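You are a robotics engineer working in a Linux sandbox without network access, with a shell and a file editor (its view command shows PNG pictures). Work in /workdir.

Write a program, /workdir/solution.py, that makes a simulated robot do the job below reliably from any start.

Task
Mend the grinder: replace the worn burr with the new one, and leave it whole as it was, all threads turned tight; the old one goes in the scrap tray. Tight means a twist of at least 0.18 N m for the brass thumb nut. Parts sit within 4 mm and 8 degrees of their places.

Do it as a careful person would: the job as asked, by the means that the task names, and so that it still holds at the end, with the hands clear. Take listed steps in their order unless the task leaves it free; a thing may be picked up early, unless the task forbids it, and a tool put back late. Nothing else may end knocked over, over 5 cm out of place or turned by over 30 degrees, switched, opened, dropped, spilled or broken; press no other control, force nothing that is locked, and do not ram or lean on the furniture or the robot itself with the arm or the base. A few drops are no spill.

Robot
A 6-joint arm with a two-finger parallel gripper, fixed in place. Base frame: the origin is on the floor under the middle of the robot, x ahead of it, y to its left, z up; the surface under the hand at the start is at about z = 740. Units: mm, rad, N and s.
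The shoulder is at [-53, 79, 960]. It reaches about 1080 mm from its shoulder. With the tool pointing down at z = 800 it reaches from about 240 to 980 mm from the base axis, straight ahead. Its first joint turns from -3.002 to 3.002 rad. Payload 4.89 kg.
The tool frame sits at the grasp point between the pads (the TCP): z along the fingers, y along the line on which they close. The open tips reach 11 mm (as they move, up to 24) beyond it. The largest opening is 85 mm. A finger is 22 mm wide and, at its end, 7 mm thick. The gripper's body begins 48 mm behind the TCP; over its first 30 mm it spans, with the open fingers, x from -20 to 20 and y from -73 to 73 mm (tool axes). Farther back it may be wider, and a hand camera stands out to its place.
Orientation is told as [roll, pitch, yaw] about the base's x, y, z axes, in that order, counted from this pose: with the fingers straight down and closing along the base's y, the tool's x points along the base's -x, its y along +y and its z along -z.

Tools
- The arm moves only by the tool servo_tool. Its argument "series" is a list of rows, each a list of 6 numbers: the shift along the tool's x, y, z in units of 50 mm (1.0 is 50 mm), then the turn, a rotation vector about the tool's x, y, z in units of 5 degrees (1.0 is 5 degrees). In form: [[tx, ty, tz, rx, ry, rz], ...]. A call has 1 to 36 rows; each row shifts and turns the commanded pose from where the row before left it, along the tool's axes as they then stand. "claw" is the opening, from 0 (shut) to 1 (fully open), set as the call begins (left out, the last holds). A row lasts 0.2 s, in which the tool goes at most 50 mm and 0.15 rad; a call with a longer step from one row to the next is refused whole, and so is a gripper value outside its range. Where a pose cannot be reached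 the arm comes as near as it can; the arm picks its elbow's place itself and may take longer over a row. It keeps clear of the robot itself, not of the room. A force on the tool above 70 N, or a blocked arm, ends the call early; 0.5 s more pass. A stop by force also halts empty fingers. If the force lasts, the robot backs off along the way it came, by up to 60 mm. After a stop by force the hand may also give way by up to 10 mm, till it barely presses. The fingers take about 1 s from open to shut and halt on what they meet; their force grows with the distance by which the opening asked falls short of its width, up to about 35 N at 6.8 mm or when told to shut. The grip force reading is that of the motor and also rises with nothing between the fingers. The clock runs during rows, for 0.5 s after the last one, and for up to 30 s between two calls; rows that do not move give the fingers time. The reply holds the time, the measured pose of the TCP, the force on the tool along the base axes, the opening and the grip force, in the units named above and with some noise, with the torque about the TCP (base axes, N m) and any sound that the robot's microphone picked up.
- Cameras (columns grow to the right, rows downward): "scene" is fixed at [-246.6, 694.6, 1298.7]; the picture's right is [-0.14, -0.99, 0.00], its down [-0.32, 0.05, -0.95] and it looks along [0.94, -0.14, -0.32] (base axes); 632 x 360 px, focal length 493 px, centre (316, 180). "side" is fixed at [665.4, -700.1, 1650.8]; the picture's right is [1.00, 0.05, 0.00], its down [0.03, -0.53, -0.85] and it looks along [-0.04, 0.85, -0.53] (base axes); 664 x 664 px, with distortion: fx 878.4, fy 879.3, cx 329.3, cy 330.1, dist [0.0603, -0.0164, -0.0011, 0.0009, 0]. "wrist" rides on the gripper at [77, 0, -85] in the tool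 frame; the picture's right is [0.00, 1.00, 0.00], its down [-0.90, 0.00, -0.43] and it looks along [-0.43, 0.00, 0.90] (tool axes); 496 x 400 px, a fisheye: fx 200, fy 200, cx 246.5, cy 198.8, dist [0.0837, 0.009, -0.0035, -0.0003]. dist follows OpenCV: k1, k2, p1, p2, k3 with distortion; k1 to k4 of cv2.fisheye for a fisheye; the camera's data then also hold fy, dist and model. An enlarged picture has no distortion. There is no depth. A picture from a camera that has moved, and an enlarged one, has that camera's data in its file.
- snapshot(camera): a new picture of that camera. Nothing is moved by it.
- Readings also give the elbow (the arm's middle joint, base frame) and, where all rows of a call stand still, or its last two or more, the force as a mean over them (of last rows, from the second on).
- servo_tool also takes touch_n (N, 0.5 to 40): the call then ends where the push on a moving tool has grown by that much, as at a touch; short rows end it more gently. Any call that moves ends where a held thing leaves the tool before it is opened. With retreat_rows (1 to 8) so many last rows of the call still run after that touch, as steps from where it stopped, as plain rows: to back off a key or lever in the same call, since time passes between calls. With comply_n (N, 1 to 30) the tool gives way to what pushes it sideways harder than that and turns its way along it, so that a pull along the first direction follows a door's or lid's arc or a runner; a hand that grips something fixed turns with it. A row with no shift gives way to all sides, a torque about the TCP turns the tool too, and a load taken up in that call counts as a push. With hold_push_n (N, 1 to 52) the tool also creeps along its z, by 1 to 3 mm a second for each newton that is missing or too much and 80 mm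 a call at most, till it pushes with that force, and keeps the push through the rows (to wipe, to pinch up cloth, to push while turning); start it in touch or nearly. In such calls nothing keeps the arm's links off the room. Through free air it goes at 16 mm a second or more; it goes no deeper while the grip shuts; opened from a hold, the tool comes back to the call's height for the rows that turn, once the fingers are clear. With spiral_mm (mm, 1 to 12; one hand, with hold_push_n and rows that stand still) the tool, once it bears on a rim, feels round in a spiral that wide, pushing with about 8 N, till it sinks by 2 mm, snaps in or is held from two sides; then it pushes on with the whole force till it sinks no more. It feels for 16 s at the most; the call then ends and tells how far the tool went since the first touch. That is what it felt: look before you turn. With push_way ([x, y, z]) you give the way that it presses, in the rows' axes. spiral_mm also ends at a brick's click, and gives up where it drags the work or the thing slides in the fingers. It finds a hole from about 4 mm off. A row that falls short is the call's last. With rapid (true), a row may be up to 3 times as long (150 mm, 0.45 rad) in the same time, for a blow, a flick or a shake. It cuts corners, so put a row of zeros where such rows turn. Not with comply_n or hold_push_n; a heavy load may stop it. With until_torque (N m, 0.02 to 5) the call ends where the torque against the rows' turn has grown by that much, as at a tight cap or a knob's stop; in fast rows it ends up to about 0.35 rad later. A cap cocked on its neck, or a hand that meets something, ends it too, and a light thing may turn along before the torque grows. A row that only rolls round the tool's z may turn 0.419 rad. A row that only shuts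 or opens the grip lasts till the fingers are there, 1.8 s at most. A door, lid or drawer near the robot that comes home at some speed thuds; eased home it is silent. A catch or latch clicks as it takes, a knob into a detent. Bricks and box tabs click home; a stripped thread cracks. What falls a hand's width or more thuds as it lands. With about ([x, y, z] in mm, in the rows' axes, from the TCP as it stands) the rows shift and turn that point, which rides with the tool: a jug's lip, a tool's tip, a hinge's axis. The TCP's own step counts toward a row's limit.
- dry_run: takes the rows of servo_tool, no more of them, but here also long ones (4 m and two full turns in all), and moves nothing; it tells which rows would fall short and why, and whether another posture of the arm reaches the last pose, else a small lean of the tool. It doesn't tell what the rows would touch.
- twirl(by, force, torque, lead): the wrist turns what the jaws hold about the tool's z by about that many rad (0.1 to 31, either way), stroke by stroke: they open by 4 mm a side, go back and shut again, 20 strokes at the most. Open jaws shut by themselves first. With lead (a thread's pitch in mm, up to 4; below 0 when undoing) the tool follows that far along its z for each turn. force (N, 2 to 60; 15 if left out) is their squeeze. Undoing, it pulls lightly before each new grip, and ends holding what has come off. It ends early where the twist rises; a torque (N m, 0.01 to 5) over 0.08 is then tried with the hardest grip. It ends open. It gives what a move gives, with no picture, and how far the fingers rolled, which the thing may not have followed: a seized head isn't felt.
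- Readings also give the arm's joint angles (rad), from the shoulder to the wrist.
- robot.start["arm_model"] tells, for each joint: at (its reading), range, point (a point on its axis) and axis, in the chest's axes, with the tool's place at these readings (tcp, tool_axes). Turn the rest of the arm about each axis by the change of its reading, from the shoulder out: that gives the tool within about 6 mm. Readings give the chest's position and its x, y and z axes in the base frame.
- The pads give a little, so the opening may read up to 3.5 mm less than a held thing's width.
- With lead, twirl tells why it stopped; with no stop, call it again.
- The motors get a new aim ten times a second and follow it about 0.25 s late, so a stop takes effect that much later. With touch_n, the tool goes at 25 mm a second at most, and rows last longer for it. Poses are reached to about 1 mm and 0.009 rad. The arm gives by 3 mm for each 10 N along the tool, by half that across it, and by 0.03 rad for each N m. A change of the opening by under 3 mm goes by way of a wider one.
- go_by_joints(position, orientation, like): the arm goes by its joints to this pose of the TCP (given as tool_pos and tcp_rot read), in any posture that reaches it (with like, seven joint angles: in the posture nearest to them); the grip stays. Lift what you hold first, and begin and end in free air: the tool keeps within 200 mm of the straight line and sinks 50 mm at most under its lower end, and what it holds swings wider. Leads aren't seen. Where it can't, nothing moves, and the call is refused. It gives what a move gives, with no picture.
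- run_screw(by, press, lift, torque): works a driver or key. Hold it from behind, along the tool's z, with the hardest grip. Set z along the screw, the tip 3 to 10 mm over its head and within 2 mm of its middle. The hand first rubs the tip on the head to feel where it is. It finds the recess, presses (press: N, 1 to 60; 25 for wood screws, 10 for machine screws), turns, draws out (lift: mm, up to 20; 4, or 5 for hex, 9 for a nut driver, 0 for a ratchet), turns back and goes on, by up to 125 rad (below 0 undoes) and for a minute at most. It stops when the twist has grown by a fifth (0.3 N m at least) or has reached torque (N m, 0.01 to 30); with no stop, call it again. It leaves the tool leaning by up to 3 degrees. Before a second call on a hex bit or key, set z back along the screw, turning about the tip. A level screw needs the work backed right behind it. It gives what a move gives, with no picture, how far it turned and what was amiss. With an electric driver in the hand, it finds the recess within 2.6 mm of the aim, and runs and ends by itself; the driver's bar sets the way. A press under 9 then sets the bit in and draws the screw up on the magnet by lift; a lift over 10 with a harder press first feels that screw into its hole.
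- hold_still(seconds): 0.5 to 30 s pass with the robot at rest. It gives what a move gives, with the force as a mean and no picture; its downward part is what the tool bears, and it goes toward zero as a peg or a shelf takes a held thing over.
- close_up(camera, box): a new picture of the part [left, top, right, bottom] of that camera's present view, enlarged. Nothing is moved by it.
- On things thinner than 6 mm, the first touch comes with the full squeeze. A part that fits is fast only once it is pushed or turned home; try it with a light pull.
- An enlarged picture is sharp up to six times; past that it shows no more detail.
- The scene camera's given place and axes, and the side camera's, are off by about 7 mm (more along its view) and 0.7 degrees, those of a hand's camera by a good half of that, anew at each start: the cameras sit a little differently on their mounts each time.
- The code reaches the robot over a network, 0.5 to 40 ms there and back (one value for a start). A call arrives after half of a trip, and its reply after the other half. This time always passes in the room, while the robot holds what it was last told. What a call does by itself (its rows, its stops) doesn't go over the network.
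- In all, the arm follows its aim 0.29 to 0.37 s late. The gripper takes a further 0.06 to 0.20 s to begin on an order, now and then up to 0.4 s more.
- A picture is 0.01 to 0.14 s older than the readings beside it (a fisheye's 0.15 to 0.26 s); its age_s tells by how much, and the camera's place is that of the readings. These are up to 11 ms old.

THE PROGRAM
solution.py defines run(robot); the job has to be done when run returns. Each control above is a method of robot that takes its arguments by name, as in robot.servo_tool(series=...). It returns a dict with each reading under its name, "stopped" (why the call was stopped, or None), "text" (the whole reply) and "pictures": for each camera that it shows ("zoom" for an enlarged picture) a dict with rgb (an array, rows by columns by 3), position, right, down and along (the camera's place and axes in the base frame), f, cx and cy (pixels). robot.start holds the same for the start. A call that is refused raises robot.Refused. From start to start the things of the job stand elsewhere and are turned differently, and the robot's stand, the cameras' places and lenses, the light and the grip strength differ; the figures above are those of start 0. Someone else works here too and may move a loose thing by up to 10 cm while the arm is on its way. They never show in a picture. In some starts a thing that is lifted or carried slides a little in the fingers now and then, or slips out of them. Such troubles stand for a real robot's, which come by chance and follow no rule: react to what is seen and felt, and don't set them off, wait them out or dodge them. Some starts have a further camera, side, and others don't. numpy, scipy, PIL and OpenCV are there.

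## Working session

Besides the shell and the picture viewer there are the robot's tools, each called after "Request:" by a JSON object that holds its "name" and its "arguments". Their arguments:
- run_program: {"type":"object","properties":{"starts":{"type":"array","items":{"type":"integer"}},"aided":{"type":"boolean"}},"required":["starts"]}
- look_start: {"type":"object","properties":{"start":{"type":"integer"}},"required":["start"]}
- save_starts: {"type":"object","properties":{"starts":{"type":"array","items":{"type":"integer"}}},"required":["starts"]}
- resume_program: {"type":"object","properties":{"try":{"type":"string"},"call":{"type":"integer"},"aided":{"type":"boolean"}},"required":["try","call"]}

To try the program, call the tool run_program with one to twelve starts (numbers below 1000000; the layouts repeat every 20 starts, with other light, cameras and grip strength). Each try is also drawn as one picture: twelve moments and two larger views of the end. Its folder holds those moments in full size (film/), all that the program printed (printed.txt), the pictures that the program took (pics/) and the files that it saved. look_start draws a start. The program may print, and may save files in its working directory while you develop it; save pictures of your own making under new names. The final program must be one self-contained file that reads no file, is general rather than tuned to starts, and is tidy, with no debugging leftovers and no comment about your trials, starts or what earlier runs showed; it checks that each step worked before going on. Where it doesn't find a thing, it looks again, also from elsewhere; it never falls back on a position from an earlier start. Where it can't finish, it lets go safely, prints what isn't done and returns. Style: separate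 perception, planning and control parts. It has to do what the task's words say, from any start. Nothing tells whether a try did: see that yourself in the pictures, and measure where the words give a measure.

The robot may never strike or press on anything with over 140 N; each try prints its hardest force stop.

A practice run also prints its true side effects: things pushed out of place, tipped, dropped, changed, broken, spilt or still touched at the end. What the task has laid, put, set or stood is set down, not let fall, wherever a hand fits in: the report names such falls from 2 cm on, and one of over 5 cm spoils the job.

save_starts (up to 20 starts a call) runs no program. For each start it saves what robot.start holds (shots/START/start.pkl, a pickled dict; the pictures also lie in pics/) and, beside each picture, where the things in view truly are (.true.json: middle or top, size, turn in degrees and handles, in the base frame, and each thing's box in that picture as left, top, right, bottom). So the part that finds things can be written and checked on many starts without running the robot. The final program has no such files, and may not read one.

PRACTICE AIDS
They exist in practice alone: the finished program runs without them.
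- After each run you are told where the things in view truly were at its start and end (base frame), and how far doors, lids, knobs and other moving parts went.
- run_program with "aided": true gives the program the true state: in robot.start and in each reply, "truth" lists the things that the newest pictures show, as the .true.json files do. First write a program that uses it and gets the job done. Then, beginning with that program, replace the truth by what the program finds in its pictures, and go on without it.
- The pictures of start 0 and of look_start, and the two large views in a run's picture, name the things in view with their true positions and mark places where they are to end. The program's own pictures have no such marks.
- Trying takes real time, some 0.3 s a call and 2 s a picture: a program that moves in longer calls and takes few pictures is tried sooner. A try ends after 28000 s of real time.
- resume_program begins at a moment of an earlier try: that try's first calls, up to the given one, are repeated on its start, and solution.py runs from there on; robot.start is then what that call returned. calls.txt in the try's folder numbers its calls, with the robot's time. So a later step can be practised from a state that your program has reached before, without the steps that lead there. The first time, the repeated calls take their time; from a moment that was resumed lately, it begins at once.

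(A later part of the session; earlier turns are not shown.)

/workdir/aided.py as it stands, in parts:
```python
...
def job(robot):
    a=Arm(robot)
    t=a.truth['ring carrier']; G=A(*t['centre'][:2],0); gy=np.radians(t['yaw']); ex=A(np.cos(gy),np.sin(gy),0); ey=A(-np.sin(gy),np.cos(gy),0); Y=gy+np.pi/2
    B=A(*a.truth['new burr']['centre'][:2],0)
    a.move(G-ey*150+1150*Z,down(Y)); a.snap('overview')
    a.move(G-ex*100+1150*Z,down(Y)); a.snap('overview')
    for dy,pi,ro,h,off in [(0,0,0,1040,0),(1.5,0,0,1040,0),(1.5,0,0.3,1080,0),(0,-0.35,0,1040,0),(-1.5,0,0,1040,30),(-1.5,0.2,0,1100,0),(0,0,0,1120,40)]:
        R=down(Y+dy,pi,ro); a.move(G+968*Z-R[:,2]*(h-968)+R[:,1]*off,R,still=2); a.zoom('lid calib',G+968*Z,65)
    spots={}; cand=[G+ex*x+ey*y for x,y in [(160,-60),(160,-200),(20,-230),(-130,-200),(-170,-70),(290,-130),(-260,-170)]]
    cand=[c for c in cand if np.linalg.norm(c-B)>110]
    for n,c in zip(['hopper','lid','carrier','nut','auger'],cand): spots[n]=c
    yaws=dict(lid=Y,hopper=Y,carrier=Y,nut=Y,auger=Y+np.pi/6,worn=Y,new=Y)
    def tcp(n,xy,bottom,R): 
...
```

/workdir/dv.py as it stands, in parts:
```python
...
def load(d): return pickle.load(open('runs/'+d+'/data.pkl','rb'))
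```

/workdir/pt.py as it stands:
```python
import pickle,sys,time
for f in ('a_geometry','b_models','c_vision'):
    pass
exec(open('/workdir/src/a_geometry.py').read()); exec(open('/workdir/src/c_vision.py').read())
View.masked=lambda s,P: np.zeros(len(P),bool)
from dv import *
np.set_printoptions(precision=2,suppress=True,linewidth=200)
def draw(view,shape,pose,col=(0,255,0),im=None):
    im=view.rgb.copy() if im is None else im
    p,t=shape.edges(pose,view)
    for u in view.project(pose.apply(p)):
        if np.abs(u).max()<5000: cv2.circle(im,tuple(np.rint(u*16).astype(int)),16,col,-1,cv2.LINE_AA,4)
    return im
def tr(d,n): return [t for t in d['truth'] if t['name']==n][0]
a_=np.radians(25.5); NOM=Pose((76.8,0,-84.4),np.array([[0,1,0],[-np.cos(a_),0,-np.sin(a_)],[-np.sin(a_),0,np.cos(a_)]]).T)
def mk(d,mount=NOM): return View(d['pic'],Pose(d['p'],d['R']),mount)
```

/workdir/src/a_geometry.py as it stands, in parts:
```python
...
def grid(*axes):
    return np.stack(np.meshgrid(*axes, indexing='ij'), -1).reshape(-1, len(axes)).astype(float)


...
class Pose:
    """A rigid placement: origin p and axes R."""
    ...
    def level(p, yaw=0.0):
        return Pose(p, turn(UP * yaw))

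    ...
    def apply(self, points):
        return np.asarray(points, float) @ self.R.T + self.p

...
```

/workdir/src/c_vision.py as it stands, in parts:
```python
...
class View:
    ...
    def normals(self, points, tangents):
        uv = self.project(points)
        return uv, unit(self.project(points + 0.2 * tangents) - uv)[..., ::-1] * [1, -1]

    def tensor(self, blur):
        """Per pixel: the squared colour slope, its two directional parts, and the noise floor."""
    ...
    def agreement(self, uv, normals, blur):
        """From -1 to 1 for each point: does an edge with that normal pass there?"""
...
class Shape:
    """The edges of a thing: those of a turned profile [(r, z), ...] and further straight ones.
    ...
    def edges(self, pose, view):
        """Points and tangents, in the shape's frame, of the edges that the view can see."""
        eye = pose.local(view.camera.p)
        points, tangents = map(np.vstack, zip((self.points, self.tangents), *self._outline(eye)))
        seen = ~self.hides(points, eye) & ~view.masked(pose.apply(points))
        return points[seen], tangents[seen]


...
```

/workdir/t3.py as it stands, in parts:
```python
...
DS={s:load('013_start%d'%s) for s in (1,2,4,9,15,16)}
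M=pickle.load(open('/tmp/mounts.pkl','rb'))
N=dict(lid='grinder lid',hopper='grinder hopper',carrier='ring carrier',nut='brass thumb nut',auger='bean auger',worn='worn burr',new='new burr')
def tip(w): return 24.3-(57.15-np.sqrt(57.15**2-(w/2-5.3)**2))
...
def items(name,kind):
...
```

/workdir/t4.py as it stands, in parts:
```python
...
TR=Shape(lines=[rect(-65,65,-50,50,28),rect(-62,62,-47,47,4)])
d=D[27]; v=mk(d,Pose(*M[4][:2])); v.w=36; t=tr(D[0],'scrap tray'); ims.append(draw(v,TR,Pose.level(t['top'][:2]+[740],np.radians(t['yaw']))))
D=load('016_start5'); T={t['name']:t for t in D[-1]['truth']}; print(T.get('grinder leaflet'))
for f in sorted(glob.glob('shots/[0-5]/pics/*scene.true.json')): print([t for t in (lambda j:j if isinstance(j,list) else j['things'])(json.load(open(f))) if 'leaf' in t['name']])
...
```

View /tmp/m.png

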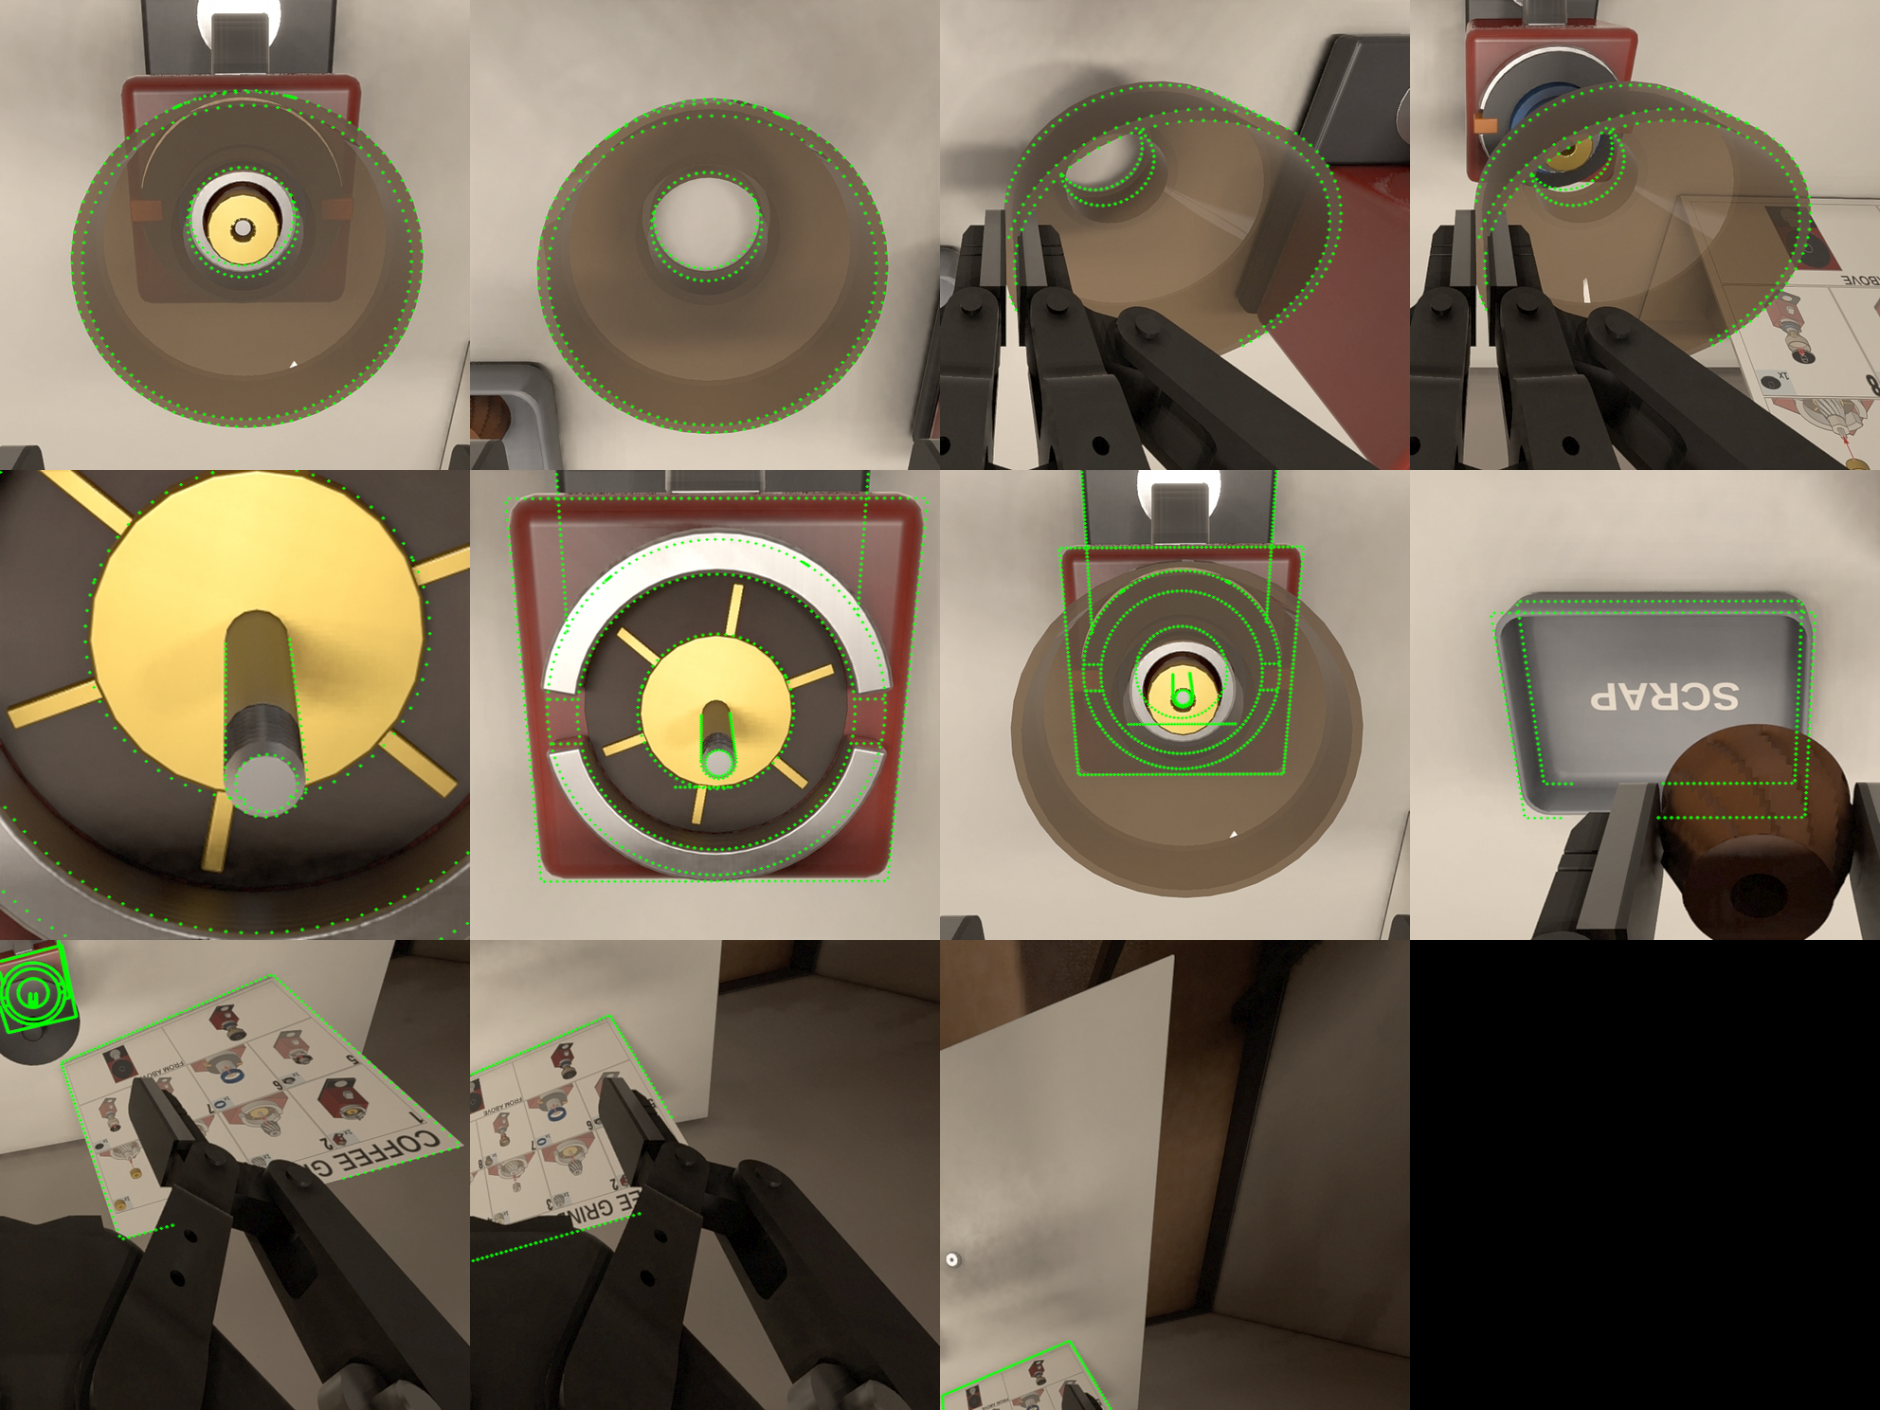

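```bash
cd /workdir && cat > t5.py <<'E'
from t3 import *
def rect(x0,x1,y0,y1,z): return [(x0,y0,z),(x1,y0,z),(x1,y1,z),(x0,y1,z),(x0,y0,z)]
GY={s:np.radians(tr(D[0],'ring carrier')['yaw']) for s,D in DS.items()}
def views(tags):
    for s,D in DS.items():
        if s in (9,16): continue
        for d in D:
            if d['tag'] in tags:
                v=mk(d,Pose(*M[s][:2])); v.w=d['w']; yield s,d,v
V=[(v,Pose.level([*M[s][2][:2],740],GY[s])) for s,d,v in views(('collar','shaft','worn look','nut held','auger held')) if np.linalg.norm(d['p'][:2]-M[s][2][:2])<40]
def best(make,VV,*axes,blur=1.5):
    r=[]
    for g in grid(*axes):
        sh=make(*g); tot=[]
        for v,p in VV:
            pts,t=sh.edges(p,v); uv,n=v.normals(p.apply(pts),t@p.R.T); T,fl=v.tensor(blur); at=np.clip(np.rint(uv).astype(int),0,v.size-1)
            tot.append((v.agreement(uv,n,blur)*T[at[:,1],at[:,0],0]**.25).sum()/max(len(uv),10))
        r.append((np.mean(tot),*g))
    r.sort(reverse=True); return np.array(r[:3])*np.r_[100,np.ones(len(axes))]
ring=lambda r,z: Shape([(0,z-1),(r,z-1),(r,z),(0,z)],rims=[2])
print('outer',best(ring,V,np.arange(44,48,.5),np.arange(116,125,1)))
print('inner',best(ring,V,np.arange(35,39,.5),np.arange(116,125,1)))
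print('disc',best(ring,V,np.arange(20,22,.2),np.arange(113,117,.5)))
print('tip',best(ring,V,np.arange(2.6,4.2,.2),np.arange(159,163,.5)))
print('slot',best(lambda a,b:Shape(lines=[[(s*38,t*a,121),(s*45,t*b,121)] for s in(-1,1) for t in(-1,1)],spacing=1),V,np.arange(5,9,.3),np.arange(5,10,.3)))
V2=[(v,Pose.level([*M[s][2][:2],740],GY[s])) for s,d,v in views(('collar','hopper look','carrier look','overview','bare')) if np.linalg.norm(d['p'][:2]-M[s][2][:2])<160]
print('body',best(lambda a,z:Shape(lines=[rect(-a,a,-a,a,z)]),V2,np.arange(50,57,.5),np.arange(100,114,1)))
V3=[(v,Pose.level([*M[s][2][:2],740],GY[s])) for s,d,v in views(('overview','bare'))]
print('plate',best(lambda a,b,z:Shape(lines=[[(-a,-60,z),(-a,-b,z),(a,-b,z),(a,-60,z)]]),V3,np.arange(53,59,1),np.arange(112,119,1),np.arange(0,16,3),blur=1))
V4=[(v,Pose.level(tr(DS[s][0],'scrap tray')['top'][:2]+[740],GY[s])) for s,d,v in views(('tray',)) if not v.fisheye]
print('tray',best(lambda a,b,z:Shape(lines=[rect(-a,a,-b,b,z)]),V4,np.arange(61,68,1),np.arange(46,53,1),np.arange(14,30,2)))
VH=[(v,p) for k in('look','held') for s,v,p in items('hopper',k)]
print('hop',best(ring,VH,np.arange(20,26,.5),np.arange(-2,8,1)),best(ring,VH,np.arange(20,28,.5),np.arange(12,26,1)))
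D=load('016_start5'); t={t['name']:t for t in D[-1]['truth']}['grinder leaflet']; C=Pose.level(t['centre'][:2]+[740],np.radians(t['yaw']))
VC=[]
for i in(0,4,5,8,9,10): v=mk(D[i],Pose(*M[5][:2])); v.w=85; VC.append((v,C))
print('top',best(lambda y,z:Shape(lines=[[(-210,y,z),(210,y,z)],[(-210,y,z),(-210,-96,1)],[(210,y,z),(210,-96,1)]],spacing=8),VC,np.arange(30,70,2),np.arange(255,270,2)))
E
python3 t5.py | tr -d '\n' | sed 's/]]/]]\n/g'
```

```text
outer [[  6.73  46.5  124.  ] [  5.67  47.   124.  ] [  5.51  46.5  123.  ]]
inner [[ 12.1   38.   123.  ] [ 11.39  37.5  124.  ] [ 11.21  38.   122.  ]]
disc [[ 19.6   20.8  115.  ] [ 19.34  20.8  115.5 ] [ 19.08  20.6  115.5 ]]
tip [[ 14.42   3.2  162.5 ] [ 14.21   3.   162.  ] [ 14.08   3.2  162.  ]]
slot [[5.57 7.4  8.6 ] [5.53 7.4  8.3 ] [5.5  7.7  8.3 ]]
body [[ 28.24  54.   106.  ] [ 27.98  54.   105.  ] [ 27.59  54.5  104.  ]]
plate [[ 43.1   57.   116.     9.  ] [ 42.53  57.   116.     6.  ] [ 42.51  56.   116.     9.  ]]
tray [[14.87 64.   49.   28.  ] [14.61 64.   48.   28.  ] [14.4  65.   49.   26.  ]]
hop [[19.28 21.    7.  ] [19.18 21.5   6.  ] [19.01 21.5   7.  ]]
 [[18.98 20.5  12.  ] [18.93 21.   12.  ] [18.76 20.5  13.  ]]
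top [[ 17.28  56.   267.  ] [ 17.06  54.   269.  ] [ 16.97  58.   267.  ]]
```

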